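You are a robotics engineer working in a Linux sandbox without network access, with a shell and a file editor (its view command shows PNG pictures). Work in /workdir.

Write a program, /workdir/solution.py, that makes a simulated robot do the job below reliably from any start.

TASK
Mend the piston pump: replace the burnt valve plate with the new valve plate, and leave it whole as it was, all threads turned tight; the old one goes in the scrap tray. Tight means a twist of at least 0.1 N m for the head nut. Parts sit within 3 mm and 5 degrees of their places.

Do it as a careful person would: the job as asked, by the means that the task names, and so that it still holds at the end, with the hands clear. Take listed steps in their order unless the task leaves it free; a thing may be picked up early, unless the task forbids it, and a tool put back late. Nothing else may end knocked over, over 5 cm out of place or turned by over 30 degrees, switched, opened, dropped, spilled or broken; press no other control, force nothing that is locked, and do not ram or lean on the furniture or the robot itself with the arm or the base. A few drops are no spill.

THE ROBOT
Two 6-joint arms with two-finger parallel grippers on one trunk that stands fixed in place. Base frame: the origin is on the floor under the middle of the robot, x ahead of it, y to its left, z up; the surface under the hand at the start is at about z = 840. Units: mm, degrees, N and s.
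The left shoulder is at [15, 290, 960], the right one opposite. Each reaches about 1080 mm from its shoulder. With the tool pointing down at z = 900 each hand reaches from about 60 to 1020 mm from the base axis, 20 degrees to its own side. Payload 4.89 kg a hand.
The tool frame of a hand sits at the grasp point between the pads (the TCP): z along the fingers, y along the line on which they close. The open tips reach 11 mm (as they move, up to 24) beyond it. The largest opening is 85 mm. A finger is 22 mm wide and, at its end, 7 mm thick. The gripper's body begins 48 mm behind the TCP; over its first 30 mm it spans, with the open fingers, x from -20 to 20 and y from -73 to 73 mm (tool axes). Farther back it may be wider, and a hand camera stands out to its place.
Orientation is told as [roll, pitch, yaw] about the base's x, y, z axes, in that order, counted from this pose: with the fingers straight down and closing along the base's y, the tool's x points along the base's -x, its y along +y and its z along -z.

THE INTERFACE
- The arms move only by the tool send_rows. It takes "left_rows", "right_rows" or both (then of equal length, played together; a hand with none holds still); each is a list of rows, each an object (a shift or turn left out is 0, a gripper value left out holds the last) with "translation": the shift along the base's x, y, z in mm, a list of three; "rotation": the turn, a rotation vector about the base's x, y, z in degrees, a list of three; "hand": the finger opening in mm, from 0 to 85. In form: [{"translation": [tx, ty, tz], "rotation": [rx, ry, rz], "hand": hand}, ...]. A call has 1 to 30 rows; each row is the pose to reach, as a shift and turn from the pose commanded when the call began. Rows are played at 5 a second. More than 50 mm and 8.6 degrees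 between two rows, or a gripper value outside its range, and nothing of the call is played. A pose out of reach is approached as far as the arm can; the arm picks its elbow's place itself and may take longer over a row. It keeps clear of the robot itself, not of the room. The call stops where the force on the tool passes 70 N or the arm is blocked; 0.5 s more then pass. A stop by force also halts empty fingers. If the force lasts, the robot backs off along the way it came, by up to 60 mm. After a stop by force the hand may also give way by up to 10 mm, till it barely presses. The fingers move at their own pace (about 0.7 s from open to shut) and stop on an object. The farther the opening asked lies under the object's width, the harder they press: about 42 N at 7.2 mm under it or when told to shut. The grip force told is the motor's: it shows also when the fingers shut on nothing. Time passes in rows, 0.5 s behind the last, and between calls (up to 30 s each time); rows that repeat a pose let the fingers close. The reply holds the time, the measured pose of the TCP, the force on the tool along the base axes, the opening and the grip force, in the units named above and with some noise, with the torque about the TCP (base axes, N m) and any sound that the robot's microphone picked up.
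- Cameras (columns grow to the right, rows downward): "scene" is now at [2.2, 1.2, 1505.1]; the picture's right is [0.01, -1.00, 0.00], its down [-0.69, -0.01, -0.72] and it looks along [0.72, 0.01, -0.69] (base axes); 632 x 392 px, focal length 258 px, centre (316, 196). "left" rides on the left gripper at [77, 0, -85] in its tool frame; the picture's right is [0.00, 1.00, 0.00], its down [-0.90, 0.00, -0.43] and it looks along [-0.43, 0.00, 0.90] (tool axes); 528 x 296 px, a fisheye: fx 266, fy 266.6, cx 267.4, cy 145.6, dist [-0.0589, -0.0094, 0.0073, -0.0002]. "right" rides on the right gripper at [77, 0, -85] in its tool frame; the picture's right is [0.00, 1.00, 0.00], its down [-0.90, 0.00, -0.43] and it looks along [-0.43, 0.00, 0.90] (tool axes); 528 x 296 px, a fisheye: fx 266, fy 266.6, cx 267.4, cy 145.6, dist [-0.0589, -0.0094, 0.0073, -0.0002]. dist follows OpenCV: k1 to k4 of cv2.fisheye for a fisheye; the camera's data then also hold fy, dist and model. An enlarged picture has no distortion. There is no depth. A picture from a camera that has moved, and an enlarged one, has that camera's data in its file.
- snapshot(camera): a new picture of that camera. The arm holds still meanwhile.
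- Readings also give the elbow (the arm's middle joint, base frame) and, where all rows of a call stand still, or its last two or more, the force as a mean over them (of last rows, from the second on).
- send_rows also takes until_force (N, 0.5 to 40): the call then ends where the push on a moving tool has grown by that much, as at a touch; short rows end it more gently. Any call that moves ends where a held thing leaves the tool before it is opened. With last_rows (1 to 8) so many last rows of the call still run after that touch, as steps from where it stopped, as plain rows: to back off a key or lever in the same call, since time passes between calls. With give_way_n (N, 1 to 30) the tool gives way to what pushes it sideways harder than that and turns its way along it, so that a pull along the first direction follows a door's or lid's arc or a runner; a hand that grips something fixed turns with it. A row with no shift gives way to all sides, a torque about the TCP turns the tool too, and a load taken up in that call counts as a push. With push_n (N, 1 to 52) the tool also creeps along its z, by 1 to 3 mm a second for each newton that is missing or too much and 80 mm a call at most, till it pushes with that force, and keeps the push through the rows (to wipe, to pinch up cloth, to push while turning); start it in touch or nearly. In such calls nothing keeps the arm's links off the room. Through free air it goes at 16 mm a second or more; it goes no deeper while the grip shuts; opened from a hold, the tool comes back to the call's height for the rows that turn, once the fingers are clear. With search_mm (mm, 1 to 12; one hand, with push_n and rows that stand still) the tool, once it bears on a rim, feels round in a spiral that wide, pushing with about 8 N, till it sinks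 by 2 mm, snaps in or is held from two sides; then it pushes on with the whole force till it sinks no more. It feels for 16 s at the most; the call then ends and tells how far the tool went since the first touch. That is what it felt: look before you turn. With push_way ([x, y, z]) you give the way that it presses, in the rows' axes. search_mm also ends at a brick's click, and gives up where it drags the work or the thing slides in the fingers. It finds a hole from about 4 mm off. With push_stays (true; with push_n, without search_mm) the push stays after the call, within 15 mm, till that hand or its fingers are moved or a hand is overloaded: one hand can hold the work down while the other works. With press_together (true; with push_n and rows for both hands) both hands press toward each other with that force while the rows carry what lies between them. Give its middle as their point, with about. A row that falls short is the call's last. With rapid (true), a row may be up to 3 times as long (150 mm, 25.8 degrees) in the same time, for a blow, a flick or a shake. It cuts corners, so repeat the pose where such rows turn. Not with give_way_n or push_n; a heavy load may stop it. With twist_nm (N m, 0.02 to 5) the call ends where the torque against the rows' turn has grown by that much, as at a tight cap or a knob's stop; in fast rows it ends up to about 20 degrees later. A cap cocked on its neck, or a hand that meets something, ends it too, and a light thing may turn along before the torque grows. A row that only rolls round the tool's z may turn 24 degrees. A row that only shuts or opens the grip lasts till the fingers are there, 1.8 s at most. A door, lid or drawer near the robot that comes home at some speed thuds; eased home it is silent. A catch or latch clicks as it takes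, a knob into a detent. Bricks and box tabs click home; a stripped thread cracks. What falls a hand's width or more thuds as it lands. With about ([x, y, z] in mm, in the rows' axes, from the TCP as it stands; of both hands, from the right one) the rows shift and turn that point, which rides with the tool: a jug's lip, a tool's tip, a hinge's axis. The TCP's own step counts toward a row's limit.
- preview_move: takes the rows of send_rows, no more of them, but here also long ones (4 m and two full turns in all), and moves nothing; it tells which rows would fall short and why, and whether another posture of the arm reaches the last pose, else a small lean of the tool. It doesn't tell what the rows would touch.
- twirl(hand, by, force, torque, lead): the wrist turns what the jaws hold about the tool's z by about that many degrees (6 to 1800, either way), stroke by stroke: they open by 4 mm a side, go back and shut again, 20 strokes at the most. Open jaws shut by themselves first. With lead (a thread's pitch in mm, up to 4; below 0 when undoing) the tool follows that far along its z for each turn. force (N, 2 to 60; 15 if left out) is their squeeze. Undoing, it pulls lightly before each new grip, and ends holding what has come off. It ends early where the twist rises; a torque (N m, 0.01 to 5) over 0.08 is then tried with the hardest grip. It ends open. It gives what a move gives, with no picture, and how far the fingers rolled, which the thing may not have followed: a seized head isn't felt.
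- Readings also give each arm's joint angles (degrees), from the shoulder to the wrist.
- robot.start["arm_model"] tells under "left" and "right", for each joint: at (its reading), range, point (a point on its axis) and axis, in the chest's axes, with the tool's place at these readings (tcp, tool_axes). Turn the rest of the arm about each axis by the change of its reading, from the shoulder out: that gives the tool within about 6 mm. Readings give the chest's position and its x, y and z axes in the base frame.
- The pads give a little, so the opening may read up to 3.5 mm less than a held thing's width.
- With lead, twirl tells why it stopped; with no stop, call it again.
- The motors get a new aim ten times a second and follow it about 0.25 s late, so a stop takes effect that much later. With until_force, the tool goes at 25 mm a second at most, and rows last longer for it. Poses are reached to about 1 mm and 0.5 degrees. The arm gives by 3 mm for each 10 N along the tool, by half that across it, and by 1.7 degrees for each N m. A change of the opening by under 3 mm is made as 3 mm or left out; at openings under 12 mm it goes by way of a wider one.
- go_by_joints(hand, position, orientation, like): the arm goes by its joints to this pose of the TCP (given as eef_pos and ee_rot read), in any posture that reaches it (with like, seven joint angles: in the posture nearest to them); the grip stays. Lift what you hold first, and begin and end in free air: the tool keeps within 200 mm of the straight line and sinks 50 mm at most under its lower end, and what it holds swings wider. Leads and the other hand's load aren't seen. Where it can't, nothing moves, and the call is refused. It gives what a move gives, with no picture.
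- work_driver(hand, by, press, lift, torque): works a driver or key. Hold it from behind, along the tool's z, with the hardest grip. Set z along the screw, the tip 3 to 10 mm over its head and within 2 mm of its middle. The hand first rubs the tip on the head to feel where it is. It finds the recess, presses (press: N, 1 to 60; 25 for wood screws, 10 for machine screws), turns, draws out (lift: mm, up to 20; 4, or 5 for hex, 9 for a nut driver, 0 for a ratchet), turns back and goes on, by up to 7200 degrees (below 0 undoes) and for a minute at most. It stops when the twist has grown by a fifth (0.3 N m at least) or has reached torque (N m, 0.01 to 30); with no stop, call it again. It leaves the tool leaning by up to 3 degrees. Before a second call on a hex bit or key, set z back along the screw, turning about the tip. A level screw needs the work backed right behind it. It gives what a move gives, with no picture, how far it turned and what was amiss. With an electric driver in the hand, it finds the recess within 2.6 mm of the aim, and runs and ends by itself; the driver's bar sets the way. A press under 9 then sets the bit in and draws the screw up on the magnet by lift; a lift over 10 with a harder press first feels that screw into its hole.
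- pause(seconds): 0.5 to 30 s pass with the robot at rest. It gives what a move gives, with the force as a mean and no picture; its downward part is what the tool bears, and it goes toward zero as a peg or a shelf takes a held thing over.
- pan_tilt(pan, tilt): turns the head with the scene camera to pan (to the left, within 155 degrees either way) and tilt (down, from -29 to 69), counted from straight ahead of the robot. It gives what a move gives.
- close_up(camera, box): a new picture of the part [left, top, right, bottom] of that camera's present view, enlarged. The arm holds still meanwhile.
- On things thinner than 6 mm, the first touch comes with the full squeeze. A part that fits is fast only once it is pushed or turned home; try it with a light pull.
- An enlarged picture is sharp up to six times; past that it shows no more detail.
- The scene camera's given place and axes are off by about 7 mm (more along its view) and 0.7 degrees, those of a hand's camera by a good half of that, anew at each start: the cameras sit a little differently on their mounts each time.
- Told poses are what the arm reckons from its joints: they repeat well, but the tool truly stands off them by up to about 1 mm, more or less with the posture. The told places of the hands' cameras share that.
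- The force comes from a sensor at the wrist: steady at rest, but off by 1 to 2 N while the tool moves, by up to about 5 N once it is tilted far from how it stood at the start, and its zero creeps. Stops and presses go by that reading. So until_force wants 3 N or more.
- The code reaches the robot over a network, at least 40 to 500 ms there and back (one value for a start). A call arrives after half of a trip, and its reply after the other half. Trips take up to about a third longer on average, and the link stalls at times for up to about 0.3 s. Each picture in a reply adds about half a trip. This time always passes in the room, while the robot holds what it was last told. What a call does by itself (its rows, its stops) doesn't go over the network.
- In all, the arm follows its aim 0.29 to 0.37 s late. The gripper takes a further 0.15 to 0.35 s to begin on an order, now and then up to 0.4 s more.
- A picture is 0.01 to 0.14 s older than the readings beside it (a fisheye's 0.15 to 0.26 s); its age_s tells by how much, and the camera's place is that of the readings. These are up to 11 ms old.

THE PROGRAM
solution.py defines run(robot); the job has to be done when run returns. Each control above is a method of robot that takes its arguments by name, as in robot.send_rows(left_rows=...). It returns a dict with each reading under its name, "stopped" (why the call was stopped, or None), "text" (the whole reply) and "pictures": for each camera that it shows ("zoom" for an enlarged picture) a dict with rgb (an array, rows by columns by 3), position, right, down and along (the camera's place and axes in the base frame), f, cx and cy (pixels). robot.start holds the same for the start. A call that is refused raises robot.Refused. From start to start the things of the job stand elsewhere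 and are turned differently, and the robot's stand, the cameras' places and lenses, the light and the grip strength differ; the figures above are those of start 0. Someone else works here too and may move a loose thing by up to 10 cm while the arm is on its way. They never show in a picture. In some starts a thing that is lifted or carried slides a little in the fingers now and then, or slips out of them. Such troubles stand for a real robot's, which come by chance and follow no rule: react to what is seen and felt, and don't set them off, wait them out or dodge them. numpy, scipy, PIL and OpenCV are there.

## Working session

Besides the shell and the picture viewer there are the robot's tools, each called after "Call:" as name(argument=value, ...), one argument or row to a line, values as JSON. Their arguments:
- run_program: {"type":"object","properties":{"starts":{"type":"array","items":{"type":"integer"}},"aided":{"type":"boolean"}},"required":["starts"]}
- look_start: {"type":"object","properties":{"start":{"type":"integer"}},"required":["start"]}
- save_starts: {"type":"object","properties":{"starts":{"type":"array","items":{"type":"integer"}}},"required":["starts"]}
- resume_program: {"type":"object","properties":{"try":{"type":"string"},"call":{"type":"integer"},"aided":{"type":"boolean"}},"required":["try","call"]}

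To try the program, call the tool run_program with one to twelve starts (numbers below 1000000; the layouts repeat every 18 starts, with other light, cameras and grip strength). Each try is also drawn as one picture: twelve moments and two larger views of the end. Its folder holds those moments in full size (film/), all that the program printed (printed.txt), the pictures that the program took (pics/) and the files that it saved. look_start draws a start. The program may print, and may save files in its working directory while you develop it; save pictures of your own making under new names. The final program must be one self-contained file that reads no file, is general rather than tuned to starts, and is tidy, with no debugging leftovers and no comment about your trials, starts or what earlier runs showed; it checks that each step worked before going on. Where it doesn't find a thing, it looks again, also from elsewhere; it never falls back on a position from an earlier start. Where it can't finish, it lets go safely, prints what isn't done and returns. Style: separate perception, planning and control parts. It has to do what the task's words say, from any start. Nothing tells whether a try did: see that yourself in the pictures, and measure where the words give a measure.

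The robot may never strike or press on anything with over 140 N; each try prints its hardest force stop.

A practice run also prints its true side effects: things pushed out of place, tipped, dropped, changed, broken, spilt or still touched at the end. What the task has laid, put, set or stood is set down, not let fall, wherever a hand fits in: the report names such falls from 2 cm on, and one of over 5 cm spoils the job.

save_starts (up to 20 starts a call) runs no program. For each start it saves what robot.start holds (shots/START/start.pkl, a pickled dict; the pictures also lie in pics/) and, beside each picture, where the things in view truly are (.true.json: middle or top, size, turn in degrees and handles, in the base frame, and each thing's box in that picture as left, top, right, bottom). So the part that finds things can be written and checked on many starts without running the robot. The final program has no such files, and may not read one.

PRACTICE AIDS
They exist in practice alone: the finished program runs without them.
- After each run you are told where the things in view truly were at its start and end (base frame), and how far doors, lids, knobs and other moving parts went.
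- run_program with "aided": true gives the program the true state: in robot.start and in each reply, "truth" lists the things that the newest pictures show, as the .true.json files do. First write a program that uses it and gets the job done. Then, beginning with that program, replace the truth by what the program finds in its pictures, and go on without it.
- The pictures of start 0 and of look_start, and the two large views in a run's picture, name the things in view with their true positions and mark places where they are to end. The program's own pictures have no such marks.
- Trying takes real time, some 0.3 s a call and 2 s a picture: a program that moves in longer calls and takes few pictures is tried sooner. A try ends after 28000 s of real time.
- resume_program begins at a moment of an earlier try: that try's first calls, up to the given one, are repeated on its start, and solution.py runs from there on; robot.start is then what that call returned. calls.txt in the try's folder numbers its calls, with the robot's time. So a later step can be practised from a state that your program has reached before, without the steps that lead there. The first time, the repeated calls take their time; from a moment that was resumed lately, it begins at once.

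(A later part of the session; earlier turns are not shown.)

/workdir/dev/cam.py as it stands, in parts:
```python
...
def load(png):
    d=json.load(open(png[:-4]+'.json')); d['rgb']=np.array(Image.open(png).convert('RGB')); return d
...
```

```bash
cd /workdir; cat dev/lib2.py; cat dev/cam.py; cat dev/t1.py; for d in runs/*; do echo $d $(ls $d/pics 2>/dev/null | wc -l) $(ls $d/film 2>/dev/null | wc -l); done
```

```text
import numpy as np
from scipy.spatial.transform import Rotation as Rot
DOWN=np.diag([-1.,1,-1])
def rot(q): return Rot.from_rotvec([q[4],q[5],0],degrees=True).as_matrix()@Rot.from_euler('z',q[3],degrees=True).as_matrix()@DOWN
def pose(xy,z,yaw,lean=(0,0)): return np.array([xy[0],xy[1],z,yaw,*lean],float)
def u(a): return np.array([np.cos(np.radians(a)),np.sin(np.radians(a))])
class Arm:
    def __init__(s,robot,side):
        s.r=robot;s.side=side;s.read(robot.start);s.aim=s.at.copy()
    def read(s,r):
        k=s.side;s.last=r
        s.F=np.array(r[k+'_ft_force']);s.T=np.array(r[k+'_torque']);s.w=r[k+'_width'];j=s.j=r[k+'_joint angles']
        M=Rot.from_euler('xyz',r[k+'_ee_rot'],degrees=True).as_matrix()
        ax=np.cross([0,0,1],M[:,2]);n=np.linalg.norm(ax);lean=ax/max(n,1e-9)*np.degrees(np.arcsin(min(n,1)))
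        Y=Rot.from_rotvec(lean,degrees=True).as_matrix().T@M;yaw=np.degrees(np.arctan2(Y[1,0],Y[0,0]))
        g=j[0]-j[6] if k=='right' else j[6]-j[0]
        s.at=np.r_[r[k+'_eef_pos'],g+(yaw-g+180)%360-180,lean[:2]]
    def az(s): return s.j[0] if s.side=='right' else -s.j[0]
    def play(s,pts,tag='',free=False,**kw):
        R=rot(s.aim);rows=[]
        for q,h in pts:
            d={'translation':(q[:3]-s.aim[:3]).tolist(),'rotation':Rot.from_matrix(rot(q)@R.T).as_rotvec(degrees=True).tolist()}
            if h is not None:d['hand']=h
            rows.append(d)
        r=s.r.send_rows(**{s.side+'_rows':rows},**kw);s.read(r)
        if r['stopped'] and "row's line" in r['stopped']:
            P=np.array([s.aim]+[q for q,h in pts]);t=np.linspace(0,len(pts),len(pts)*50+1)
            Pi=np.stack([np.interp(t,np.arange(len(P)),P[:,i]) for i in range(6)],1)
            s.aim=Pi[((Pi-s.at)**2).sum(1).argmin()]
        elif r['stopped']: s.aim=s.at.copy()
        else:
            s.aim=pts[-1][0].copy()
            if free:
                e=s.at-s.aim
                s.aim+=e if np.linalg.norm(e)>3 else 0.35*e
        s.show(r,tag);return r
    def line(s,a,b,step=40,turn=8):
        d=b-a;n=int(max(1,np.ceil(np.linalg.norm(d[:3])/step),np.ceil(np.linalg.norm(d[3:])/turn)))
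        return [(a+d*(i+1)/n,None) for i in range(n)]
    def go(s,*qs,hand=None,step=40,turn=8,tag='',hold=0,free=True,**kw):
        pts=[];a=s.aim
        for q in qs: pts+=s.line(a,q,step,turn);a=q
        pts+=pts[-1:]*hold
        if hand is not None: pts[0]=(pts[0][0],hand)
        for i in range(0,len(pts),30):
            r=s.play(pts[i:i+30],tag,free and not kw,**kw)
            if r['stopped']: break
        return r
    def z(s,z,**kw):
        q=s.aim.copy();q[2]=z;return s.go(q,**kw)
    def grip(s,w,tag='grip'): return s.play([(s.aim,w)],tag)
    def show(s,r,tag=''):
        k=s.side
        print(tag,r['t'],(r['stopped'] or '')[:230].replace("the force on the tool changed by as much as was asked; the commanded pose now lies on the row's line, as far along as the tool got",'TOUCH'),np.round(s.at,1).tolist(),'F',r[k+'_ft_force'],'T',r[k+'_torque'],'w',r[k+'_width'],r[k+'_grip_force'],{a:b for a,b in r.items() if not a.startswith(('left','right','chest','head','t','pictures','stopped'))} or '')
def tr(r,names=None):
    for t in r.get('truth',[]):
        if (names and any(n in t['name'] for n in names)) or (not names and t['name'] not in ('scrap','scrap tray','vice jaw','piston pump leaflet','vice screw bar','spare ring pliers grip','spare ring pliers')): print('     ',[v for k,v in t.items() if k!='box'])
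import json,numpy as np,cv2
from PIL import Image
from scipy.spatial.transform import Rotation as Rot
def load(png):
    d=json.load(open(png[:-4]+'.json')); d['rgb']=np.array(Image.open(png).convert('RGB')); return d
def frame(p,corr=None):
    A=np.array([p['right'],p['down'],p['along']],float).T
    u,_,vt=np.linalg.svd(A);A=u@vt
    o=np.array(p['position'],float)
    if corr is not None:
        o=o+A@corr[:3]; A=A@Rot.from_rotvec(corr[3:6],degrees=True).as_matrix()
    return o,A
def proj(p,X,corr=None):
    o,A=frame(p,corr); c=(np.asarray(X,float)-o)@A
    k=1+(corr[6] if corr is not None and len(corr)>6 else 0)
    x,y=c[...,0]/c[...,2],c[...,1]/c[...,2]
    if 'dist' in p:
        r=np.hypot(x,y)+1e-12;th=np.arctan(r);d=p['dist'];t2=th*th
        s=th*(1+t2*(d[0]+t2*(d[1]+t2*(d[2]+t2*d[3]))))/r;x,y=x*s,y*s
    return np.stack([p['f']*k*x+p['cx'],p.get('fy',p['f'])*k*y+p['cy']],-1)
def ortho(p,c,half,res,corr=None):
    g=np.arange(-half,half+1e-6,res)
    X=np.stack(np.broadcast_arrays(c[0]+g[None,:],c[1]-g[:,None],c[2]),-1)
    uv=proj(p,X,corr).astype(np.float32)
    return cv2.remap(p['rgb'],uv[...,0],uv[...,1],cv2.INTER_LINEAR)
import sys;sys.path.insert(0,'dev')
from cam import *
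import glob
from scipy.optimize import least_squares
from scipy.ndimage import map_coordinates
ps=[load(f) for f in sorted(glob.glob('runs/009*/pics/*zoom.png'))]
def edges(p,c,R,corr,span=5,n=90):
    a=np.linspace(0,2*np.pi,n,endpoint=False);rr=R+np.arange(-span,span,0.1)
    X=np.stack(np.broadcast_arrays(c[0]+np.cos(a)[:,None]*rr,c[1]+np.sin(a)[:,None]*rr,c[2]),-1)
    uv=proj(p,X,corr).astype(np.float32)
    im=cv2.remap(cv2.GaussianBlur(p['rgb'].astype(np.float32),(0,0),0.8),uv[...,0],uv[...,1],cv2.INTER_LINEAR)
    g=np.linalg.norm(im[:,4:]-im[:,:-4],axis=2);k=g.argmax(1)+2
    return uv[np.arange(n),k]
def back(p,uv,z,corr):
    o,A=frame(p,corr);k=1+corr[6]
    d=np.c_[(uv[:,0]-p['cx'])/p['f']/k,(uv[:,1]-p['cy'])/p['f']/k,np.ones(len(uv))]@A.T
    return o+d*((z-o[2])/d[:,2])[:,None]
x=np.array([0,0,0,0,0,0,0, 725,-100, 53, 725,-111,725,-89,8.5,1028.])
for it,span in enumerate([6,3,1.5,1]):
    def circ(x): return [((x[7],x[8],1006),x[9]),((x[10],x[11],x[15]),x[14]),((x[12],x[13],x[15]),x[14])]
    E=[[edges(p,c,R,x[:7],span) for c,R in circ(x)] for p in ps]
    def res(x):
        o=[]
        for p,e in zip(ps,E):
            for (c,R),uv in zip(circ(x),e):
                o.append(np.linalg.norm(back(p,uv,c[2],x[:7])[:,:2]-c[:2],axis=1)-R)
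        return np.r_[np.concatenate(o),x[:3]/10,x[3:6],x[6]*1000,(x[9]-53)*100,(x[15]-1028)*100]
    s=least_squares(res,x,loss='cauchy',f_scale=0.2);x=s.x;print(np.round(x,3),np.median(abs(s.fun)))
np.save('dev/corr0.npy',x[:7])
ims=[np.hstack([ortho(p,(725,-100,z),60,0.25,x[:7]) for p in ps]) for z in (1006,1024)]
Image.fromarray(np.vstack(ims)).save('pics/a.png')
runs/003_start0 0 0
runs/004_start0 5 0
runs/005_start0 0 0
runs/006_start0 0 0
runs/007_start0 0 0
runs/008_start0 0 0
runs/009_start0 0 0
runs/010_start0 0 0
runs/011_start0 0 0
runs/012_start0 0 0
runs/013_start0 0 0
runs/014_start0 0 0
runs/015_start0 0 0
runs/016_start0 0 0
```

```bash
cd /workdir; ls -la runs/016_start0 runs/015_start0 runs/004_start0/pics pics shots/0 shots/0/pics start0/pics; cat runs/016_start0/printed.txt | head -30; tail -30 runs/016_start0/calls.txt; cat dev/lib1.py
```

```text
pics:
total 8248
drwxr-xr-x 2 agent agent    4096 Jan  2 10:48 .
drwxr-xr-x 7 agent agent    4096 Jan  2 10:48 ..
-rw-r--r-- 1 agent agent 1940749 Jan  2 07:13 a.png
-rw-r--r-- 1 agent agent 3240887 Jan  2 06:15 m0.png
-rw-r--r-- 1 agent agent 3250400 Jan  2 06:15 m1.png

runs/004_start0/pics:
total 1668
drwxr-xr-x 2 agent agent   4096 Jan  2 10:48 .
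drwxr-xr-x 3 agent agent   4096 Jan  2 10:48 ..
-rw-r--r-- 1 agent agent 334723 Jan  1  1970 001_zoom.png
-rw-r--r-- 1 agent agent 294886 Jan  1  1970 002_zoom.png
-rw-r--r-- 1 agent agent 258056 Jan  1  1970 004_right.png
-rw-r--r-- 1 agent agent 408840 Jan  1  1970 005_zoom.png
-rw-r--r-- 1 agent agent 394925 Jan  1  1970 009_zoom.png

runs/015_start0:
total 1120
drwxr-xr-x  2 agent agent    4096 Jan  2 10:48 .
drwxr-xr-x 16 agent agent    4096 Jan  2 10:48 ..
-rw-r--r--  1 agent agent    5189 Jan  1  1970 calls.txt
-rw-r--r--  1 agent agent 1113656 Jan  1  1970 film.png
-rw-r--r--  1 agent agent    4727 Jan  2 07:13 printed.txt
-rw-r--r--  1 agent agent    4784 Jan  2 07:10 solution.py

runs/016_start0:
total 1088
drwxr-xr-x  2 agent agent    4096 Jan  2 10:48 .
drwxr-xr-x 16 agent agent    4096 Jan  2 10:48 ..
-rw-r--r--  1 agent agent    5233 Jan  1  1970 calls.txt
-rw-r--r--  1 agent agent 1084877 Jan  1  1970 film.png
-rw-r--r--  1 agent agent    1499 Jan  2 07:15 printed.txt
-rw-r--r--  1 agent agent    4485 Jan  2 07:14 solution.py

shots/0:
total 1660
drwxr-xr-x  3 agent agent    4096 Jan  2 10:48 .
drwxr-xr-x 20 agent agent    4096 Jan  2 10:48 ..
drwxr-xr-x  2 agent agent    4096 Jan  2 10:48 pics
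-rw-r--r--  1 agent agent 1685792 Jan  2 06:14 start.pkl

shots/0/pics:
total 816
drwxr-xr-x 2 agent agent   4096 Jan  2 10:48 .
drwxr-xr-x 3 agent agent   4096 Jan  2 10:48 ..
-rw-r--r-- 1 agent agent    273 Jan  1  1970 000_left.json
-rw-r--r-- 1 agent agent 237484 Jan  1  1970 000_left.png
-rw-r--r-- 1 agent agent   1433 Jan  1  1970 000_left.true.json
-rw-r--r-- 1 agent agent    272 Jan  1  1970 000_right.json
-rw-r--r-- 1 agent agent 253016 Jan  1  1970 000_right.png
-rw-r--r-- 1 agent agent   1435 Jan  1  1970 000_right.true.json
-rw-r--r-- 1 agent agent    190 Jan  1  1970 000_scene.json
-rw-r--r-- 1 agent agent 308748 Jan  1  1970 000_scene.png
-rw-r--r-- 1 agent agent   1466 Jan  1  1970 000_scene.true.json

start0/pics:
total 796
drwxr-xr-x 2 agent agent   4096 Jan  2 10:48 .
drwxr-xr-x 3 agent agent   4096 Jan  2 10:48 ..
-rw-r--r-- 1 agent agent    273 Jan  1  1970 000_left.json
-rw-r--r-- 1 agent agent 233930 Jan  1  1970 000_left.png
-rw-r--r-- 1 agent agent    272 Jan  1  1970 000_right.json
-rw-r--r-- 1 agent agent 249708 Jan  1  1970 000_right.png
-rw-r--r-- 1 agent agent    190 Jan  1  1970 000_scene.json
-rw-r--r-- 1 agent agent 306303 Jan  1  1970 000_scene.png
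 626.1 stopped in row 4 (right hand): the force on the tool passed its limit at 122 N (the readings are from after the stop); the commanded pose is now the measured one [638.4, -169.7, 870.1, 104.4, 4.1, 3.6] F [-5.4, -2.8, 3.2] T [-0.25, -0.03, -0.04] w 12.9 41.9 {'stops so far': '3, the hardest at 122 N'}
start 627.7 stopped in row 3 (right hand): the force on the tool passed its limit at 86 N (the readings are from after the stop); the commanded pose is now the measured one [639.2, -170.4, 871.3, 104.7, 4.4, 3.7] F [-4.0, -2.8, 3.4] T [-0.11, -0.07, -0.05] w 12.9 42.0 {'stops so far': '4, the hardest at 122 N'}
Traceback (most recent call last):
  File "solution.py", line 66, in run
    a.go(pose(N,z-0.2*(i+1),170-60*(i+1)),turn=23,free=False,tag='start')
    ~~~~^^^^^^^^^^^^^^^^^^^^^^^^^^^^^^^^^^^^^^^^^^^^^^^^^^^^^^^^^^^^^^^^^
  File "solution.py", line 46, in go
    r=s.play(pts[i:i+30],tag,free and not kw,**kw)
  File "solution.py", line 25, in play
    r=s.r.send_rows(**{s.side+'_rows':rows},**kw);s.read(r)
Refused: row 1 steps farther than a row can; nothing moved
217 573.6 s send_rows
218 576.1 s send_rows
219 578.0 s send_rows
220 580.8 s send_rows
221 581.9 s send_rows
222 584.7 s send_rows
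223 585.0 s close_up
224 586.6 s send_rows
225 588.1 s send_rows
226 591.5 s send_rows
227 593.0 s send_rows
228 595.4 s send_rows
229 597.2 s send_rows
230 600.5 s send_rows
231 601.7 s send_rows
232 605.6 s send_rows
233 605.9 s close_up
234 607.7 s send_rows
235 609.1 s send_rows
236 612.6 s send_rows
237 614.2 s send_rows
238 616.1 s send_rows
239 617.2 s send_rows
240 620.4 s send_rows
241 621.5 s send_rows
242 622.9 s send_rows
243 623.2 s close_up
244 624.4 s send_rows
245 626.1 s send_rows
246 627.7 s send_rows
import numpy as np
from scipy.spatial.transform import Rotation as Rot
R0=np.diag([-1.,1,-1])
def Rof(rpy): return Rot.from_euler('xyz',rpy,degrees=True).as_matrix()@R0
def Rz(a): return Rot.from_euler('z',a,degrees=True).as_matrix()
class Arm:
    def __init__(s,robot,side):
        s.r=robot;s.side=side;s.upd(robot.start);s.sync()
    def upd(s,r):
        k=s.side;s.last=r
        s.mp=np.array(r[k+'_eef_pos'],float);s.mr=np.array(r[k+'_ee_rot'],float);s.F=np.array(r[k+'_ft_force']);s.T=np.array(r[k+'_torque']);s.w=r[k+'_width'];s.j=r[k+'_joint angles']
    def sync(s):
        s.p=s.mp.copy()
        g=s.j[0]-s.j[6] if s.side=='right' else s.j[6]-s.j[0]
        s.yaw=g+(s.mr[2]-g+180)%360-180; s.tilt=Rof(s.mr)@(Rz(s.yaw)@R0).T
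    def az(s): return s.j[0] if s.side=='right' else -s.j[0]
    def send(s,pts,tag='',**kw):
        # pts: list of (p,yaw,hand)
        R=s.tilt@Rz(s.yaw)@R0;rows=[]
        for p,y,h in pts:
            d={'translation':[float(v) for v in np.array(p)-s.p],'rotation':[float(v) for v in Rot.from_matrix(Rz(y)@R0@R.T).as_rotvec(degrees=True)]}
            if h is not None:d['hand']=h
            rows.append(d)
        r=s.r.send_rows(**{s.side+'_rows':rows},**kw);s.upd(r)
        if r['stopped'] and "row's line" in r['stopped']:
            P=np.array([s.p]+[p for p,y,h in pts]);Y=np.array([s.yaw]+[y for p,y,h in pts]);s.sync()
            t=np.linspace(0,len(pts),len(pts)*50+1);Pi=np.stack([np.interp(t,np.arange(len(P)),P[:,i]) for i in range(3)],1);Yi=np.interp(t,np.arange(len(P)),Y)
            k=(((Pi-s.p)**2).sum(1)+(Yi-s.yaw)**2).argmin();s.p=Pi[k];s.yaw=Yi[k];s.tilt=np.eye(3)
        elif r['stopped']: s.sync()
        else: s.p=np.array(pts[-1][0],float);s.yaw=pts[-1][1];s.tilt=np.eye(3)
        s.show(r,tag);return r
    def go(s,p,yaw=None,hand=None,step=40,tag='',hold=0,**kw):
        yaw=s.yaw if yaw is None else yaw;d=np.array(p,float)-s.p
        n=int(max(1,np.ceil(np.linalg.norm(d)/step),np.ceil(abs(yaw-s.yaw)/8)))
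        pts=[(s.p+d*(i+1)/n,s.yaw+(yaw-s.yaw)*(i+1)/n,hand) for i in range(n)];pts+=pts[-1:]*hold
        for i in range(0,len(pts),30): r=s.send(pts[i:i+30],tag,**kw)
        return r
    def fine(s,p,yaw=None,hand=None,**kw):
        s.go(p,yaw,hand,**kw)
        e=s.mp-s.p
        if np.linalg.norm(e)>0.45 and np.linalg.norm(s.F)<3:
            s.p=s.p+0.8*e; s.go(np.array(p)+[0,0,3],tag='fix'); s.go(p,tag='fix')
    def roll(s,y0,y1,z0,z1,rate=23.5):
        n=int(max(1,np.ceil(abs(y1-y0)/rate)))
        return [(np.r_[s.p[:2],z0+(z1-z0)*(i+1)/n],y0+(y1-y0)*(i+1)/n,None) for i in range(n)]
    def grip(s,w,tag='grip'): return s.send([(s.p,s.yaw,w)],tag)
    def show(s,r,tag=''):
        k=s.side
        print(tag,r['t'],(r['stopped'] or '')[:200].replace('the force on the tool changed by as much as was asked; the commanded pose now lies on the row\'s line, as far along as the tool got','TOUCH'),r[k+'_eef_pos'],r[k+'_ee_rot'],'F',r[k+'_ft_force'],'T',r[k+'_torque'],'w',r[k+'_width'],r[k+'_grip_force'],{a:b for a,b in r.items() if not a.startswith(('left','right','chest','head','t','pictures','stopped'))} or '')
def tr(r,names=None):
    for t in r.get('truth',[]):
        if (names and any(n in t['name'] for n in names)) or (not names and t['name'] not in ('scrap','scrap tray','vice jaw','piston pump leaflet','vice screw bar','spare ring pliers grip','spare ring pliers')): print('     ',[v for k,v in t.items() if k!='box'])
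```

```bash
cd /workdir; cat shots/0/pics/000_scene.true.json; echo; cat shots/0/pics/000_scene.json; cat shots/0/pics/000_right.json; python3 -c "
import pickle
d=pickle.load(open('shots/0/start.pkl','rb'))
for k,v in d.items():
    if k!='pictures': print(k, str(v)[:1500])
"
```

```text
{"time_s": 0.0, "things": [{"name": "valve plate", "centre": [935.0, -65.0, 857.0], "size": [106.0, 106.0, 31.0], "yaw": -164.0, "tilt": 0, "foot_top_z": [842.0, 873.0], "box": [317, 150, 330, 165]}, {"name": "pad head", "centre": [725.0, -100.0, 1000.0], "size": [106.0, 106.0, 56.0], "yaw": 180.0, "tilt": 0, "foot_top_z": [972.0, 1028.0], "box": [328, 146, 360, 172]}, {"name": "head nut", "centre": [697.0, -134.0, 1015.0], "size": [17.0, 17.0, 18.0], "yaw": -180.0, "tilt": 0, "foot_top_z": [1006.0, 1024.0], "box": [352, 154, 358, 161]}, {"name": "head nut", "centre": [753.0, -134.0, 1015.0], "size": [17.0, 17.0, 18.0], "yaw": -180.0, "tilt": 0, "foot_top_z": [1006.0, 1024.0]}, {"name": "head nut", "centre": [691.0, -72.0, 1015.0], "size": [17.0, 17.0, 18.0], "yaw": -180.0, "tilt": 0, "foot_top_z": [1006.0, 1024.0], "box": [334, 155, 339, 162]}, {"name": "scrap", "top": [542.0, -25.0, 846.0], "size": [144.0, 144.0], "yaw": 180.0}, {"name": "scrap tray", "centre": [542.0, -25.0, 856.0], "size": [150.0, 150.0, 28.0], "yaw": 180.0, "tilt": 0, "foot_top_z": [842.0, 870.0], "box": [297, 205, 346, 246]}, {"name": "vice jaw", "centre": [260.0, -90.0, 910.0], "moves": "slides", "axis": [-1.0, 0.0, 0.0], "now": 0.0, "shut_open": [0.0, 80.0], "box": [320, 260, 387, 335]}, {"name": "piston pump leaflet", "centre": [760.0, -375.0, 947.0], "size": [310.0, 163.0, 213.0], "yaw": 178.0, "tilt": 0, "foot_top_z": [840.0, 1053.0], "box": [383, 118, 453, 216]}]}
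{"position": [2.2, 1.2, 1505.1], "right": [0.0138, -0.9999, 0.0], "down": [-0.692, -0.0095, -0.7219], "along": [0.7218, 0.0099, -0.692], "f": 258.3, "cx": 316.0, "cy": 196.0, "age_s": 0.131}{"position": [385.4, -314.9, 1311.7], "right": [-0.0004, 1.0, 0.0006], "down": [0.9016, 0.0001, 0.4325], "along": [0.4325, 0.0007, -0.9016], "f": 266.0, "cx": 267.4, "cy": 145.6, "fy": 266.6, "dist": [-0.0589, -0.0094, 0.0073, -0.0002], "model": "fisheye", "age_s": 0.186}stopped None
text t: 0.0
left_eef_pos: [452.5, 142.0, 1222.2]
left_ee_rot: [-0.1, 0.0, 0.0]
left_ft_force: [0.1, 0.1, 0.1]
left_torque: [-0.01, 0.0, 0.0]
left_width: 85.3
left_grip_force: 0.0
left_joint angles: [19.1, -3.0, 0.0, 81.2, 78.2, 89.9, 19.1]
left_elbow: [37.0, 420.8, 1383.9]
right_eef_pos: [463.0, -315.7, 1228.4]
right_ee_rot: [0.0, -0.1, 0.0]
right_ft_force: [0.0, -0.1, -0.3]
right_torque: [0.02, -0.01, 0.0]
right_width: 85.3
right_grip_force: 0.0
right_joint angles: [-4.2, -11.8, 0.0, 87.8, 76.1, 90.0, -4.3]
right_elbow: [-26.1, -406.9, 1375.9]
chest position: [0.0, 0.2, 960.0]
chest axes: [[1.0, 0.0, 0.0], [0.0, 1.0, 0.0], [0.0, 0.0, 1.0]]
head pan, tilt: [0.8, 43.8]
t 0.0
left_eef_pos [452.5, 142.0, 1222.2]
left_ee_rot [-0.1, 0.0, 0.0]
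left_ft_force [0.1, 0.1, 0.1]
left_torque [-0.01, 0.0, 0.0]
left_width 85.3
left_grip_force 0.0
left_joint angles [19.1, -3.0, 0.0, 81.2, 78.2, 89.9, 19.1]
left_elbow [37.0, 420.8, 1383.9]
right_eef_pos [463.0, -315.7, 1228.4]
right_ee_rot [0.0, -0.1, 0.0]
right_ft_force [0.0, -0.1, -0.3]
right_torque [0.02, -0.01, 0.0]
right_width 85.3
right_grip_force 0.0
right_joint angles [-4.2, -11.8, 0.0, 87.8, 76.1, 90.0, -4.3]
right_elbow [-26.1, -406.9, 1375.9]
chest position [0.0, 0.2, 960.0]
chest axes [[1.0, 0.0, 0.0], [0.0, 1.0, 0.0], [0.0, 0.0, 1.0]]
head pan, tilt [0.8, 43.8]
arm_model {'left': {'at': [19.11, -2.96, 0.01, 81.18, 78.21, 89.94, 19.1], 'range': [[-170.0, 170.0], [-95.0, 112.0], [0.0, 0.0], [2.0, 164.0], [-66.0, 273.0], [-170.0, 170.0], [-175.0, 175.0]], 'point': [[60.0, 420.0, 0.0], [14.8, 289.6, 0.0], [14.8, 289.6, 0.0], [37.0, 420.6, 424.4], [399.6, 295.0, 504.5], [358.0, 174.9, 504.5], [452.5, 142.1, 404.4]], 'axis': [[0.0, 0.0, -1.0], [0.3273, 0.9449, 0.0], [0.0, 0.0, 0.0], [0.3273, 0.9449, 0.0], [-0.3273, -0.9449, 0.0], [0.9449, -0.3273, -0.0003], [0.0006, 0.0009, 1.0]], 'slides': [False, False, False, False, False, False, False], 'tcp': [452.4, 142.0, 262.4], 'tool_axes': [[-1.0, 0.0001, 0.0006], [0.0001, 1.0, -0.0009], [-0.0006, -0.0009, -1.0]]}, 'right': {'at': [-4.24, -11.77, 0.0, 87.85, 76.15, 89.97, -4.29], 'range': [[-170.0, 170.0], [-95.0, 112.0], [0.0, 0.0], [2.0, 164.0], [-66.0, 273.0], [-170.0, 170.0], [-175.0, 175.0]], 'point': [[60.0, -420.0, 0.0], [70.2, -282.4, 0.0], [70.2, -282.4, 0.0], [-25.9, -406.6, 416.1], [353.5, -434.7, 510.4], [362.9, -308.1, 510.4], [462.8, -315.4, 410.5]], 'axis': [[0.0, 0.0, 1.0], [0.074, 0.9973, 0.0], [0.0, 0.0, 0.0], [0.074, 0.9973, 0.0], [-0.074, -0.9973, 0.0], [-0.9973, 0.074, -0.0012], [0.0013, 0.0005, -1.0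]], 'slides': [False, False, False, False, False, False, False], 'tcp': [462.9, -315.4, 268.4], 'tool_axes': [[-1.0, -0.0008, -0.0013], [-0.0008, 1.0, 0.0005], [0.0013, 0.0005, -1.0]]}}
```

View /workdir/runs/016_start0/film.png

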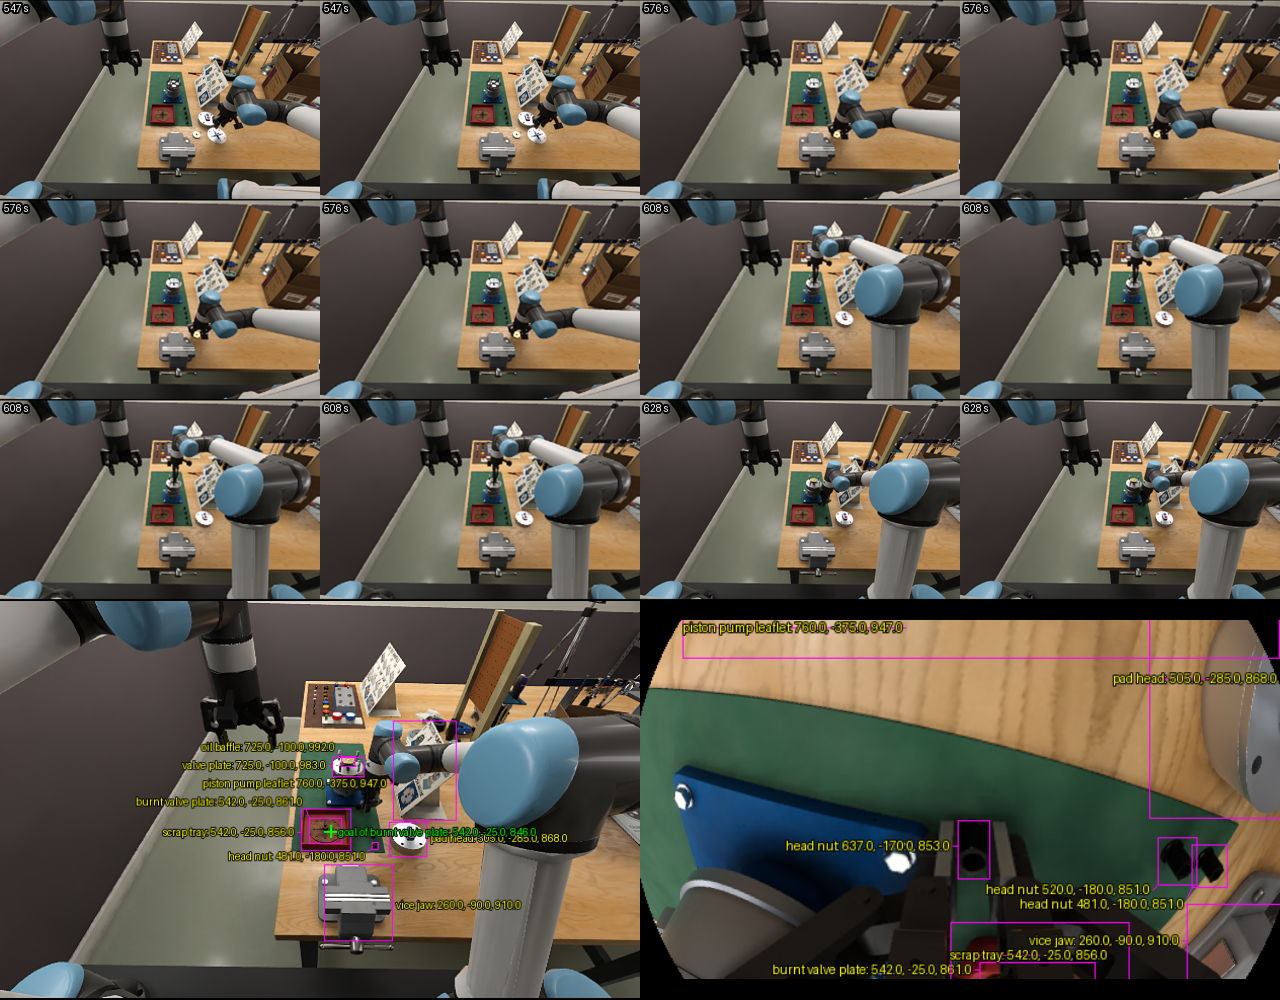

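View /workdir/pics/m0.png

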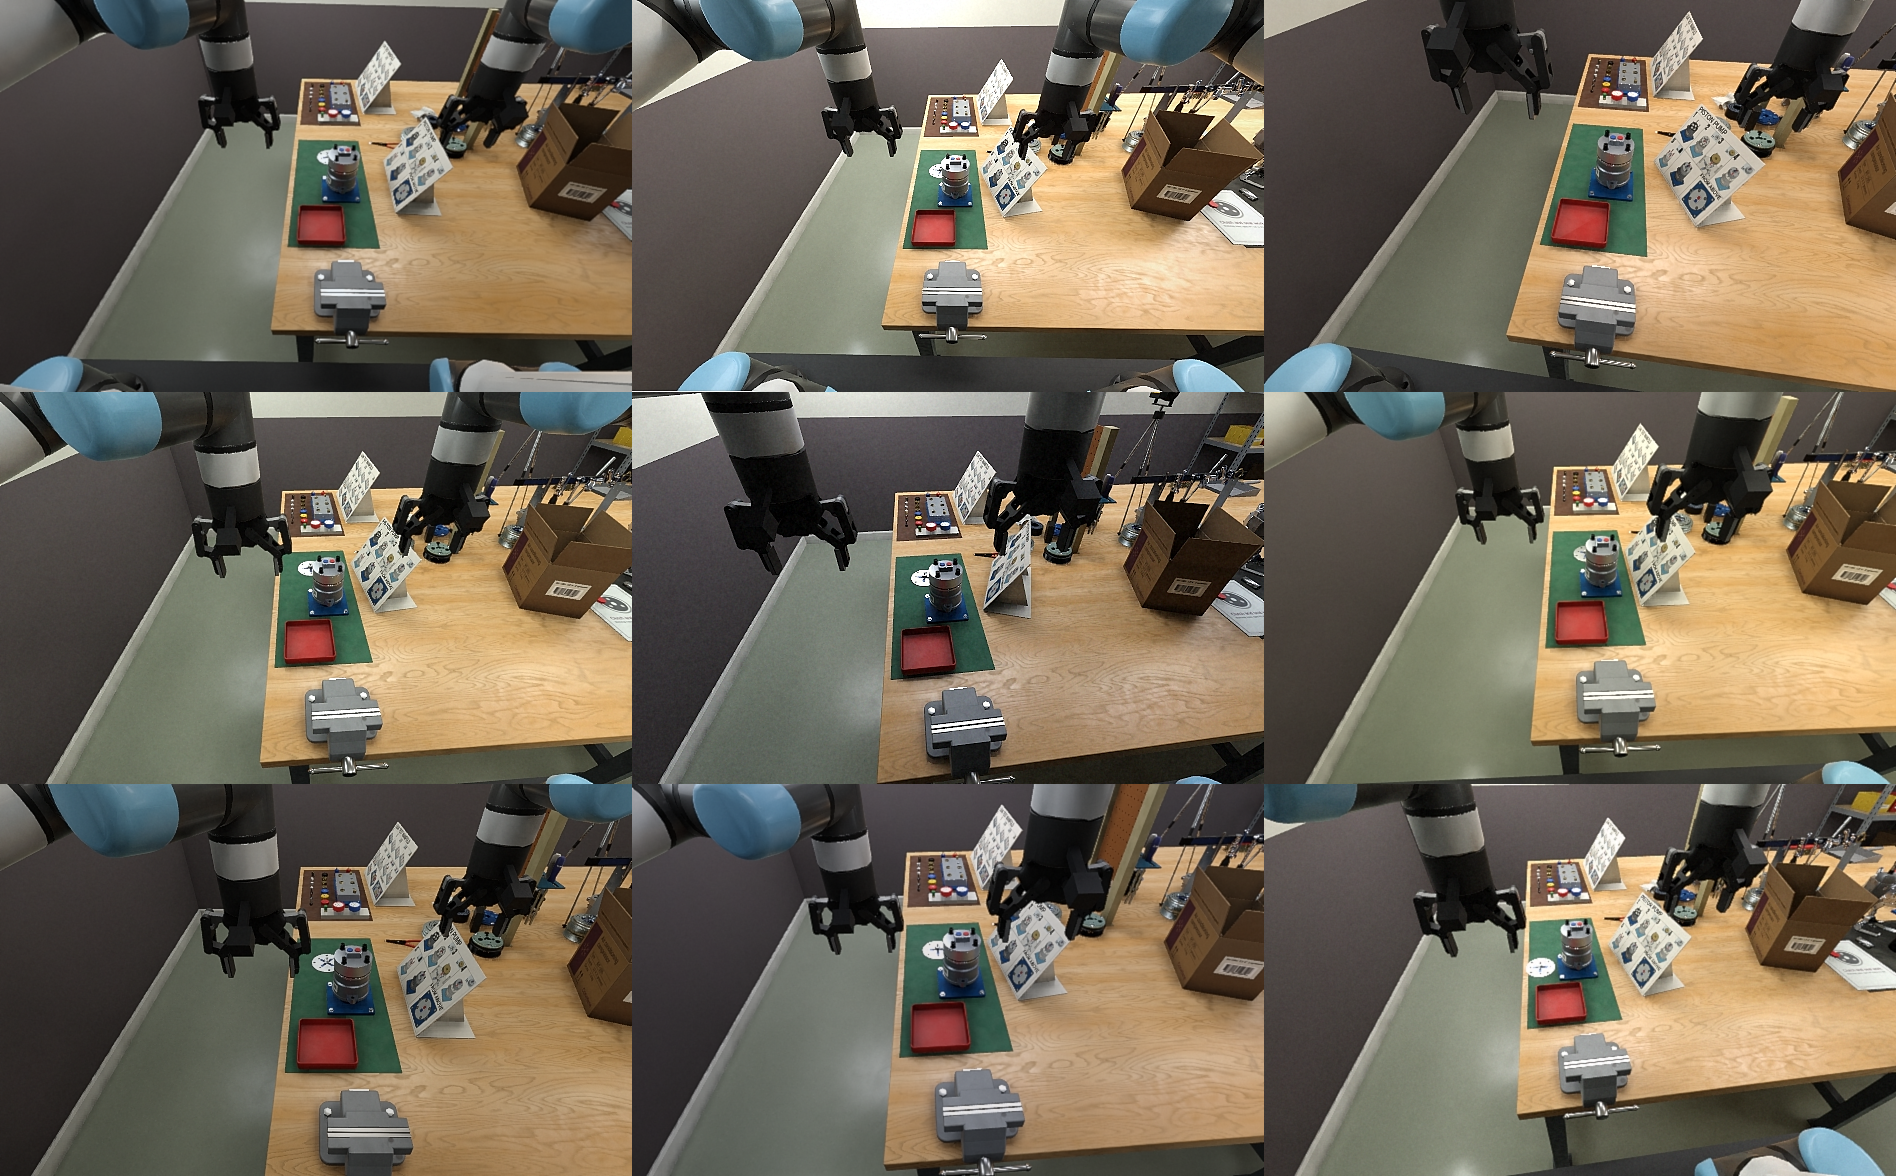

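```bash
cd /workdir; tail -32 runs/015_start0/solution.py; cat runs/015_start0/printed.txt; for r in 010 011 012 013 014; do echo == $r; sed -n '/^def run/,$p' runs/${r}_start0/solution.py; done
```

```text
    a.grip(28)
    a.z(1060)
    B=(400,-220)
    a.go(pose(B,1060,0),pose(B,880,0),hand=56)
    a.z(864,step=5)
    a.grip(0)
    a.z(1060)
    a.go(pose(C,1060,0));a.z(1030)
    a.z(1003,until_force=4,step=2,tag='baffle')
    tr(robot.close_up(camera='right',box=[150,60,385,295]),['oil'])
    a.grip(54)
    a.z(1060)
    H=(500.5,-300.6)
    a.go(pose(H,1060,0),pose(H,930,0),hand=42)
    a.z(901.5,step=10)
    a.grip(0)
    a.z(1090)
    a.go(pose(C,1090,90));a.z(1082)
    a.z(1025,until_force=8,step=3,tag='head')
    tr(robot.close_up(camera='right',box=[150,60,385,295]),['pad'])
    a.grip(42)
    a.z(1075)
    P=(560,-180)
    N=C+44*u(310)
    a.go(pose(P,1075,30),pose(P,895,30),hand=26)
    a.z(871.5,step=10)
    a.grip(0)
    a.z(1075)
    a.go(pose(N,1075,170));a.z(1052)
    a.z(1035,until_force=4,step=1.5,tag='nut')
    tr(robot.close_up(camera='right',box=[190,120,350,280]),['nut'])
    a.go(a.aim)
 549.9  [400.5, -340.4, 900.6, 16.1, 0.0, 0.0] F [-0.2, 0.9, 0.5] T [-0.12, -0.03, 0.01] w 28.6 0.1 
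 551.5  [400.1, -340.3, 873.0, 16.1, 0.1, 0.0] F [-0.2, 0.6, 0.7] T [-0.08, -0.04, 0.0] w 28.6 0.0 
grip 553.2  [400.1, -340.4, 872.9, 15.6, 0.0, 0.0] F [-0.3, 0.9, 0.8] T [-0.18, -0.05, -0.02] w 16.7 41.7 
 555.2  [399.5, -340.2, 1059.8, 15.6, 0.1, 0.0] F [-0.3, 1.0, -3.0] T [-0.14, -0.04, -0.01] w 16.7 42.1 
 558.3  [725.5, -100.4, 1059.3, -0.2, -0.2, -0.1] F [0.3, 1.1, -2.7] T [-0.15, 0.03, 0.0] w 16.7 41.9 
 559.5  [725.6, -100.8, 1053.2, -0.2, -0.2, -0.1] F [-0.6, 0.8, -2.7] T [-0.12, -0.08, 0.0] w 16.7 41.5 
      ['valve plate', [726.0, -101.0, 1035.0], [106.0, 106.0, 31.0], -180.0, 0, [1020.0, 1051.0]]
      ['burnt valve plate', [542.0, -25.0, 861.0], [106.0, 106.0, 31.0], 180.0, 0, [846.0, 877.0]]
mount 564.8 stopped in row 20 (right hand): TOUCH [725.6, -100.2, 1001.3, -0.2, -0.1, -0.1] F [-0.9, 0.6, -1.3] T [-0.08, -0.06, 0.07] w 16.7 42.2 
      ['valve plate', [726.0, -100.0, 984.0], [106.0, 106.0, 31.0], 180.0, 0, [968.0, 999.0]]
      ['burnt valve plate', [542.0, -25.0, 861.0], [106.0, 106.0, 31.0], 180.0, 0, [846.0, 877.0]]
grip 566.8  [725.7, -100.2, 1001.4, -0.2, -0.2, -0.1] F [-0.3, 0.5, 0.5] T [-0.07, -0.05, 0.01] w 28.6 0.1 
 568.1  [725.0, -100.3, 1059.5, -0.2, -0.2, -0.1] F [-0.4, 0.6, -0.3] T [-0.08, -0.06, -0.01] w 28.6 0.0 
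 571.9  [399.6, -220.2, 880.7, -0.2, -0.2, 0.0] F [-0.5, 0.7, 0.5] T [-0.08, -0.06, 0.01] w 56.4 0.1 
 573.6  [399.6, -220.1, 864.2, -0.2, -0.2, -0.1] F [-0.4, 0.5, 0.4] T [-0.07, -0.06, 0.01] w 56.4 0.1 
grip 576.1  [399.6, -220.0, 864.4, -0.2, -0.2, -0.1] F [-0.5, 0.4, 0.4] T [-0.05, -0.07, 0.02] w 42.2 41.5 
 578.0  [400.2, -220.0, 1059.9, -0.2, -0.2, -0.1] F [-0.3, 0.5, -0.7] T [-0.05, -0.03, 0.0] w 42.2 41.5 
 580.8  [724.6, -99.9, 1059.4, 0.3, 0.1, 0.3] F [-0.2, 0.5, -0.6] T [-0.07, -0.02, 0.0] w 42.2 41.5 
 581.9  [724.7, -99.7, 1030.4, 0.3, 0.1, 0.3] F [-0.1, 0.6, -0.5] T [-0.07, -0.02, 0.01] w 42.2 41.5 
baffle 585.1 stopped in row 12 (right hand): TOUCH [725.3, -99.7, 1011.7, 0.3, 0.1, 0.2] F [-0.1, 0.5, 1.3] T [-0.07, -0.01, 0.0] w 42.2 42.2 
      ['oil baffle', [725.0, -100.0, 993.0], [44.0, 42.0, 11.0], -180.0, 0, [987.0, 998.0]]
grip 587.1  [725.3, -99.7, 1011.7, 0.3, 0.1, 0.3] F [-0.3, 0.7, 0.4] T [-0.09, -0.06, 0.0] w 54.1 0.1 
 588.6  [725.1, -100.0, 1060.1, 0.3, 0.1, 0.2] F [-0.4, 0.6, -0.4] T [-0.09, -0.06, 0.0] w 54.1 0.0 
 591.9  [501.0, -300.5, 930.0, 0.0, 0.1, -0.2] F [-0.5, 0.1, 0.2] T [-0.02, -0.08, 0.01] w 42.2 0.1 
 593.5  [500.8, -300.4, 900.9, 0.0, 0.1, -0.2] F [-0.3, 0.6, 0.5] T [-0.09, -0.04, 0.01] w 42.2 0.1 
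grip 595.9  [500.6, -300.4, 900.9, 0.0, 0.1, -0.2] F [-0.6, 0.2, 0.5] T [0.23, 0.02, 0.06] w 25.8 42.1 
 597.8  [500.0, -300.9, 1089.9, 0.0, 0.1, -0.2] F [-0.1, 0.4, -5.7] T [-0.06, -0.02, -0.02] w 25.8 41.7 
 601.3  [725.1, -99.3, 1089.8, 90.0, -0.2, 0.0] F [-0.3, 0.7, -5.7] T [-0.1, -0.06, 0.0] w 25.8 41.7 
 602.5  [725.5, -99.7, 1081.5, 89.9, -0.2, 0.1] F [0.3, 1.0, -5.5] T [-0.15, 0.03, 0.0] w 25.8 42.2 
head 607.1 stopped in row 19 (right hand): TOUCH [725.7, -99.7, 1033.5, 90.0, 0.1, -0.0] F [-1.3, 0.6, -3.9] T [-0.11, -0.12, 0.07] w 25.8 41.6 
      ['pad head', [726.0, -100.0, 1000.0], [106.0, 106.0, 56.0], 180.0, 0, [972.0, 1028.0]]
grip 609.3  [725.7, -99.8, 1033.5, 90.0, 0.1, -0.0] F [-0.4, 0.4, 0.1] T [-0.05, -0.06, 0.0] w 42.5 0.0 
 610.7  [725.2, -99.7, 1075.0, 90.0, 0.1, -0.0] F [-0.4, 0.3, -0.7] T [-0.04, -0.06, -0.02] w 42.5 0.0 
 614.2  [559.0, -179.7, 894.9, 29.9, -0.2, 0.1] F [-0.1, 0.4, 0.4] T [-0.05, -0.02, -0.01] w 26.5 0.0 
 615.7  [560.2, -179.5, 871.8, 29.9, -0.2, 0.1] F [0.2, 0.7, -0.2] T [-0.09, 0.02, 0.0] w 26.5 0.1 
grip 617.2  [560.2, -179.5, 871.8, 29.9, -0.2, 0.1] F [0.2, 0.7, 0.0] T [-0.1, 0.01, -0.01] w 12.9 41.7 
 619.4  [559.3, -179.9, 1075.2, 29.9, -0.2, 0.1] F [-0.3, 0.4, -0.6] T [-0.04, -0.06, -0.02] w 12.9 41.8 
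 623.9  [753.7, -133.6, 1074.7, 170.0, -0.1, 0.2] F [-0.2, 0.6, 0.0] T [-0.09, -0.03, 0.01] w 12.9 41.6 
 625.0  [753.6, -133.6, 1052.5, 169.9, 0.0, 0.2] F [-0.1, 0.6, 0.1] T [-0.08, -0.02, -0.01] w 12.9 41.7 
nut 627.9 stopped in row 11 (right hand): TOUCH [753.6, -133.6, 1041.5, 169.9, -0.1, 0.2] F [-0.2, 0.4, 0.8] T [-0.05, -0.01, -0.02] w 12.9 41.9 
      ['head nut', [602.0, -178.0, 851.0], [17.0, 17.0, 18.0], -90.0, 0, [842.0, 860.0]]
      ['head nut', [753.0, -134.0, 1022.0], [17.0, 17.0, 18.0], 50.0, 0, [1013.0, 1031.0]]
      ['head nut', [520.0, -180.0, 851.0], [17.0, 17.0, 18.0], -90.0, 0, [842.0, 860.0]]
      ['head nut', [481.0, -180.0, 851.0], [17.0, 17.0, 18.0], -90.0, 0, [842.0, 860.0]]
 629.5  [753.6, -133.6, 1041.6, 169.9, -0.1, 0.2] F [0.0, 0.3, 0.0] T [-0.03, -0.02, -0.02] w 12.9 42.1 
== 010
def run(robot):
    a=Arm(robot,'right')
    C=np.array([724.95,-99.8])
    a.go([*(C+[35,0]),1100],0,hand=0)
    a.go([*(C+[35,0]),1036])
    a.go([*(C+[35,0]),1020],until_force=4,step=2,tag='touch0')
    a.go([*(C+[35,0]),1036],hand=13)
    a.go([*(C+[35,0]),1020],until_force=4,step=2,tag='touch13')
    a.go([*(C+[35,0]),1070],hand=19)
    for k,ang in enumerate((230,310,40,140)):
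        N=C+44*np.array([np.cos(np.radians(ang)),np.sin(np.radians(ang))])
        a.go([*N,1075],-120,hand=19)
        Z=1043
        a.go([*N,Z],step=15)
        a.grip(0)
        if k==0:
            for i in range(8): a.go(a.p,a.yaw+1.5,tag='brk')
        tot=0
        for i in range(12):
            pts=[]
            if i: 
                pts+=[(np.r_[N,a.p[2]-2],a.yaw,None),(np.r_[N,a.p[2]-2],a.yaw,19)]+a.roll(a.yaw,a.yaw-300,a.p[2]-2,Z)+[(np.r_[N,Z],a.yaw-300,0)]
                y0=a.yaw-300
            else: y0=a.yaw
            dz=1.25*(175-y0)/360
            pts+=a.roll(y0,175,Z,Z+dz);pts+=[(np.r_[N,Z+dz+2],175,None)]
            a.send(pts,'stroke');tot+=175-y0
            if a.F[2]>-2.5: break
        print('total',tot)
        a.go([*N,1075],step=15)
        tr(robot.close_up(camera='right',box=[190,120,350,280]),['nut'])
        P=[600-40*k,-180]
        a.go([*P,1075],30)
        a.go([*P,885])
        a.go([*P,860],until_force=4,step=3,tag='set')
        a.grip(25)
        a.go([*P,920])
        tr(robot.close_up(camera='right',box=[190,80,350,240]),['nut'])
        a.go([*P,1075])
    a.go([*(C+[25,0]),1080],0)
    tr(robot.close_up(camera='right',box=[150,0,385,235]))
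    a.go([*C,1080],90,hand=40)
    a.go([*C,1033],step=15)
    a.grip(0)
    a.go([*C,1043],step=3,hold=2)
    a.go([*C,1060],step=5,hold=2)
    a.go([*C,1100],step=8,hold=2)
    tr(robot.close_up(camera='right',box=[150,60,385,295]))
    tr(robot.snapshot(camera='scene'))
    P=[500,-300]
    a.go([*P,1100],0)
    a.go([*P,915])
    a.go([*P,890],until_force=5,step=3,tag='set')
    a.grip(45)
    a.go([*P,1080])
    for yaw in (0,90):
        c,s=np.cos(np.radians(yaw)),np.sin(np.radians(yaw))
        a.go([725+25*c,-100+25*s,1080],yaw,hand=85)
        tr(robot.close_up(camera='right',box=[150,0,385,235]))
    tr(robot.close_up(camera='scene',box=[300,135,380,195]))
== 011
def run(robot):
    a=Arm(robot,'right')
    C=np.array([724.95,-99.8])
    for k,ang in ((1,310),):
        N=C+44*np.array([np.cos(np.radians(ang)),np.sin(np.radians(ang))])
        a.fine([*N,1075],-121,hand=19)
        Z=1043
        a.go([*N,Z],step=15)
        a.grip(0)
        tot=0
        for i in range(12):
            pts=[]
            if i: 
                pts+=[(np.r_[N,a.p[2]-3],a.yaw,None),(np.r_[N,a.p[2]-3],a.yaw,19)]+a.roll(a.yaw,a.yaw-300,a.p[2]-3,Z)+[(np.r_[N,Z],a.yaw-300,0)]
                y0=a.yaw-300
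            else: y0=a.yaw
            dz=1.25*(175-y0)/360
            pts+=a.roll(y0,175,Z,Z+dz);pts+=[(np.r_[N,Z+dz+3],175,None)]
            a.send(pts,'stroke');tot+=175-y0
            if a.F[2]>-2.5: break
        a.go([*N,1075],step=15)
        P=[600-40*k,-180]
        a.go([*P,1075],30)
        a.go([*P,885])
        a.go([*P,860],until_force=4,step=3,tag='set')
        a.grip(25)
        a.go([*P,1075])
    a.fine([*C,1080],90,hand=40)
    a.go([*C,1033],step=15)
    a.grip(0)
    a.go([*C,1043],step=3,hold=2)
    a.go([*C,1060],step=5,hold=2)
    a.go([*C,1100],step=8,hold=2)
    tr(robot.close_up(camera='right',box=[150,60,385,295]),['head','plate'])
    P=[500,-300]
    a.go([*P,1100],0)
    a.go([*P,915])
    a.go([*P,890],until_force=5,step=3,tag='set')
    a.grip(45)
    a.go([*P,1080])
    for yaw in (0,90):
        c,s=np.cos(np.radians(yaw)),np.sin(np.radians(yaw))
        a.go([725+25*c,-100+25*s,1060],yaw,hand=85)
        r=robot.close_up(camera='right',box=[150,0,385,235])
    tr(r)
    robot.close_up(camera='scene',box=[300,135,380,195])
    a.go(a.p)
== 012
def run(robot):
    a=Arm(robot,'right')
    C=np.array([724.95,-99.8])
    a.fine([*C,1060],0,hand=54)
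    a.go([*C,1011],step=10)
    a.grip(0)
    tr(robot.close_up(camera='right',box=[150,60,385,295]),['oil','burnt'])
    a.go([*C,1014],step=3,hold=2)
    a.go([*C,1018],step=3,hold=2)
    tr(robot.close_up(camera='right',box=[150,60,385,295]),['oil','burnt'])
    a.go([*C,1030],step=3,hold=2)
    tr(robot.close_up(camera='right',box=[150,60,385,295]),['oil','burnt'])
    robot.close_up(camera='scene',box=[300,135,380,195])
    a.go(a.p)
== 013
def run(robot):
    a=Arm(robot,'right')
    C=np.array([724.95,-99.8])
    a.go([*C,1070],0)
    P=[400,-220]
    a.go([*P,1070],0)
    a.go([*P,878])
    a.go([*P,855],until_force=4,step=3,tag='set')
    a.grip(56)
    a.go([*P,930])
    tr(robot.close_up(camera='right',box=[150,30,385,265]),['oil'])
    a.go([*P,1060])
    for yaw in (0,90):
        c,s=np.cos(np.radians(yaw)),np.sin(np.radians(yaw))
        a.go([725+25*c,-100+25*s,1050],yaw,hand=85)
        r=robot.close_up(camera='right',box=[150,0,385,235])
    a.go([800,-100,1060],20)
    a.go([875,-90,1000],20)
    a.go([885,-80,940],20)
    robot.close_up(camera='right',box=[170,100,350,280])
    robot.snapshot(camera='right')
    a.go([860,-90,1000],20)
    a.go([800,-100,1060],20)
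    a.go([*C,1060],0,hand=30)
== 014
def run(robot):
    a=Arm(robot,'right')
    C=np.array([724.95,-99.8])
    a.go(pose(C,1040,0),hand=28)
    a.go(pose(C,1001,0),step=10)
    a.grip(0)
    tr(robot.close_up(camera='right',box=[150,60,385,295]),['burnt'])
    a.z(1015,step=4,hold=1,free=False)
    a.z(1065,step=8)
    tr(robot.close_up(camera='right',box=[150,60,385,295]),['burnt'])
    a.go(pose((542,-25),1065,0),pose((542,-25),895,0))
    a.z(865,until_force=4,step=3,tag='set')
    a.grip(30)
    a.z(950)
    tr(robot.close_up(camera='right',box=[130,20,405,295]),['burnt'])
    a.go(pose((542,-25),1060,0),pose(C+[25,0],1060,0),hand=40)
    robot.close_up(camera='right',box=[150,0,385,235])
    # fetch
    P=np.array([935.,-65]);th=14;yaw=16
    lean=th*np.array([u(yaw)[1],-u(yaw)[0]])
    tz=rot(pose(P,0,yaw,lean))[:,2];print(tz)
    g=np.r_[np.r_[P,852]-24.5*tz,yaw,lean]
    a.go(pose((850,-90),1060,yaw,lean))
    a.go(g+[-12,-3,70,0,0,0])
    robot.close_up(camera='right',box=[150,40,385,275])
    a.go(g,step=10,until_force=5)
    a.grip(0)
    robot.close_up(camera='scene',box=[270,90,420,200])
    a.go(g+[0,0,30,0,0,0],step=10)
    tr(robot.close_up(camera='right',box=[150,60,385,295]),['valve'])
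    S=np.array([400,-340.])
    h=g.copy();h[:2]+=S-P
    a.go(g+[-50,-14,195,0,0,0])
    a.go(h+[0,0,195,0,0,0],h+[0,0,12,0,0,0])
    a.go(h-[0,0,10,0,0,0],until_force=4,step=3,tag='set')
    a.grip(35)
    a.z(930)
    a.go(pose(S+15*u(yaw),930,yaw))
    tr(robot.close_up(camera='right',box=[130,0,405,275]),['valve'])
    a.go(a.aim)
```

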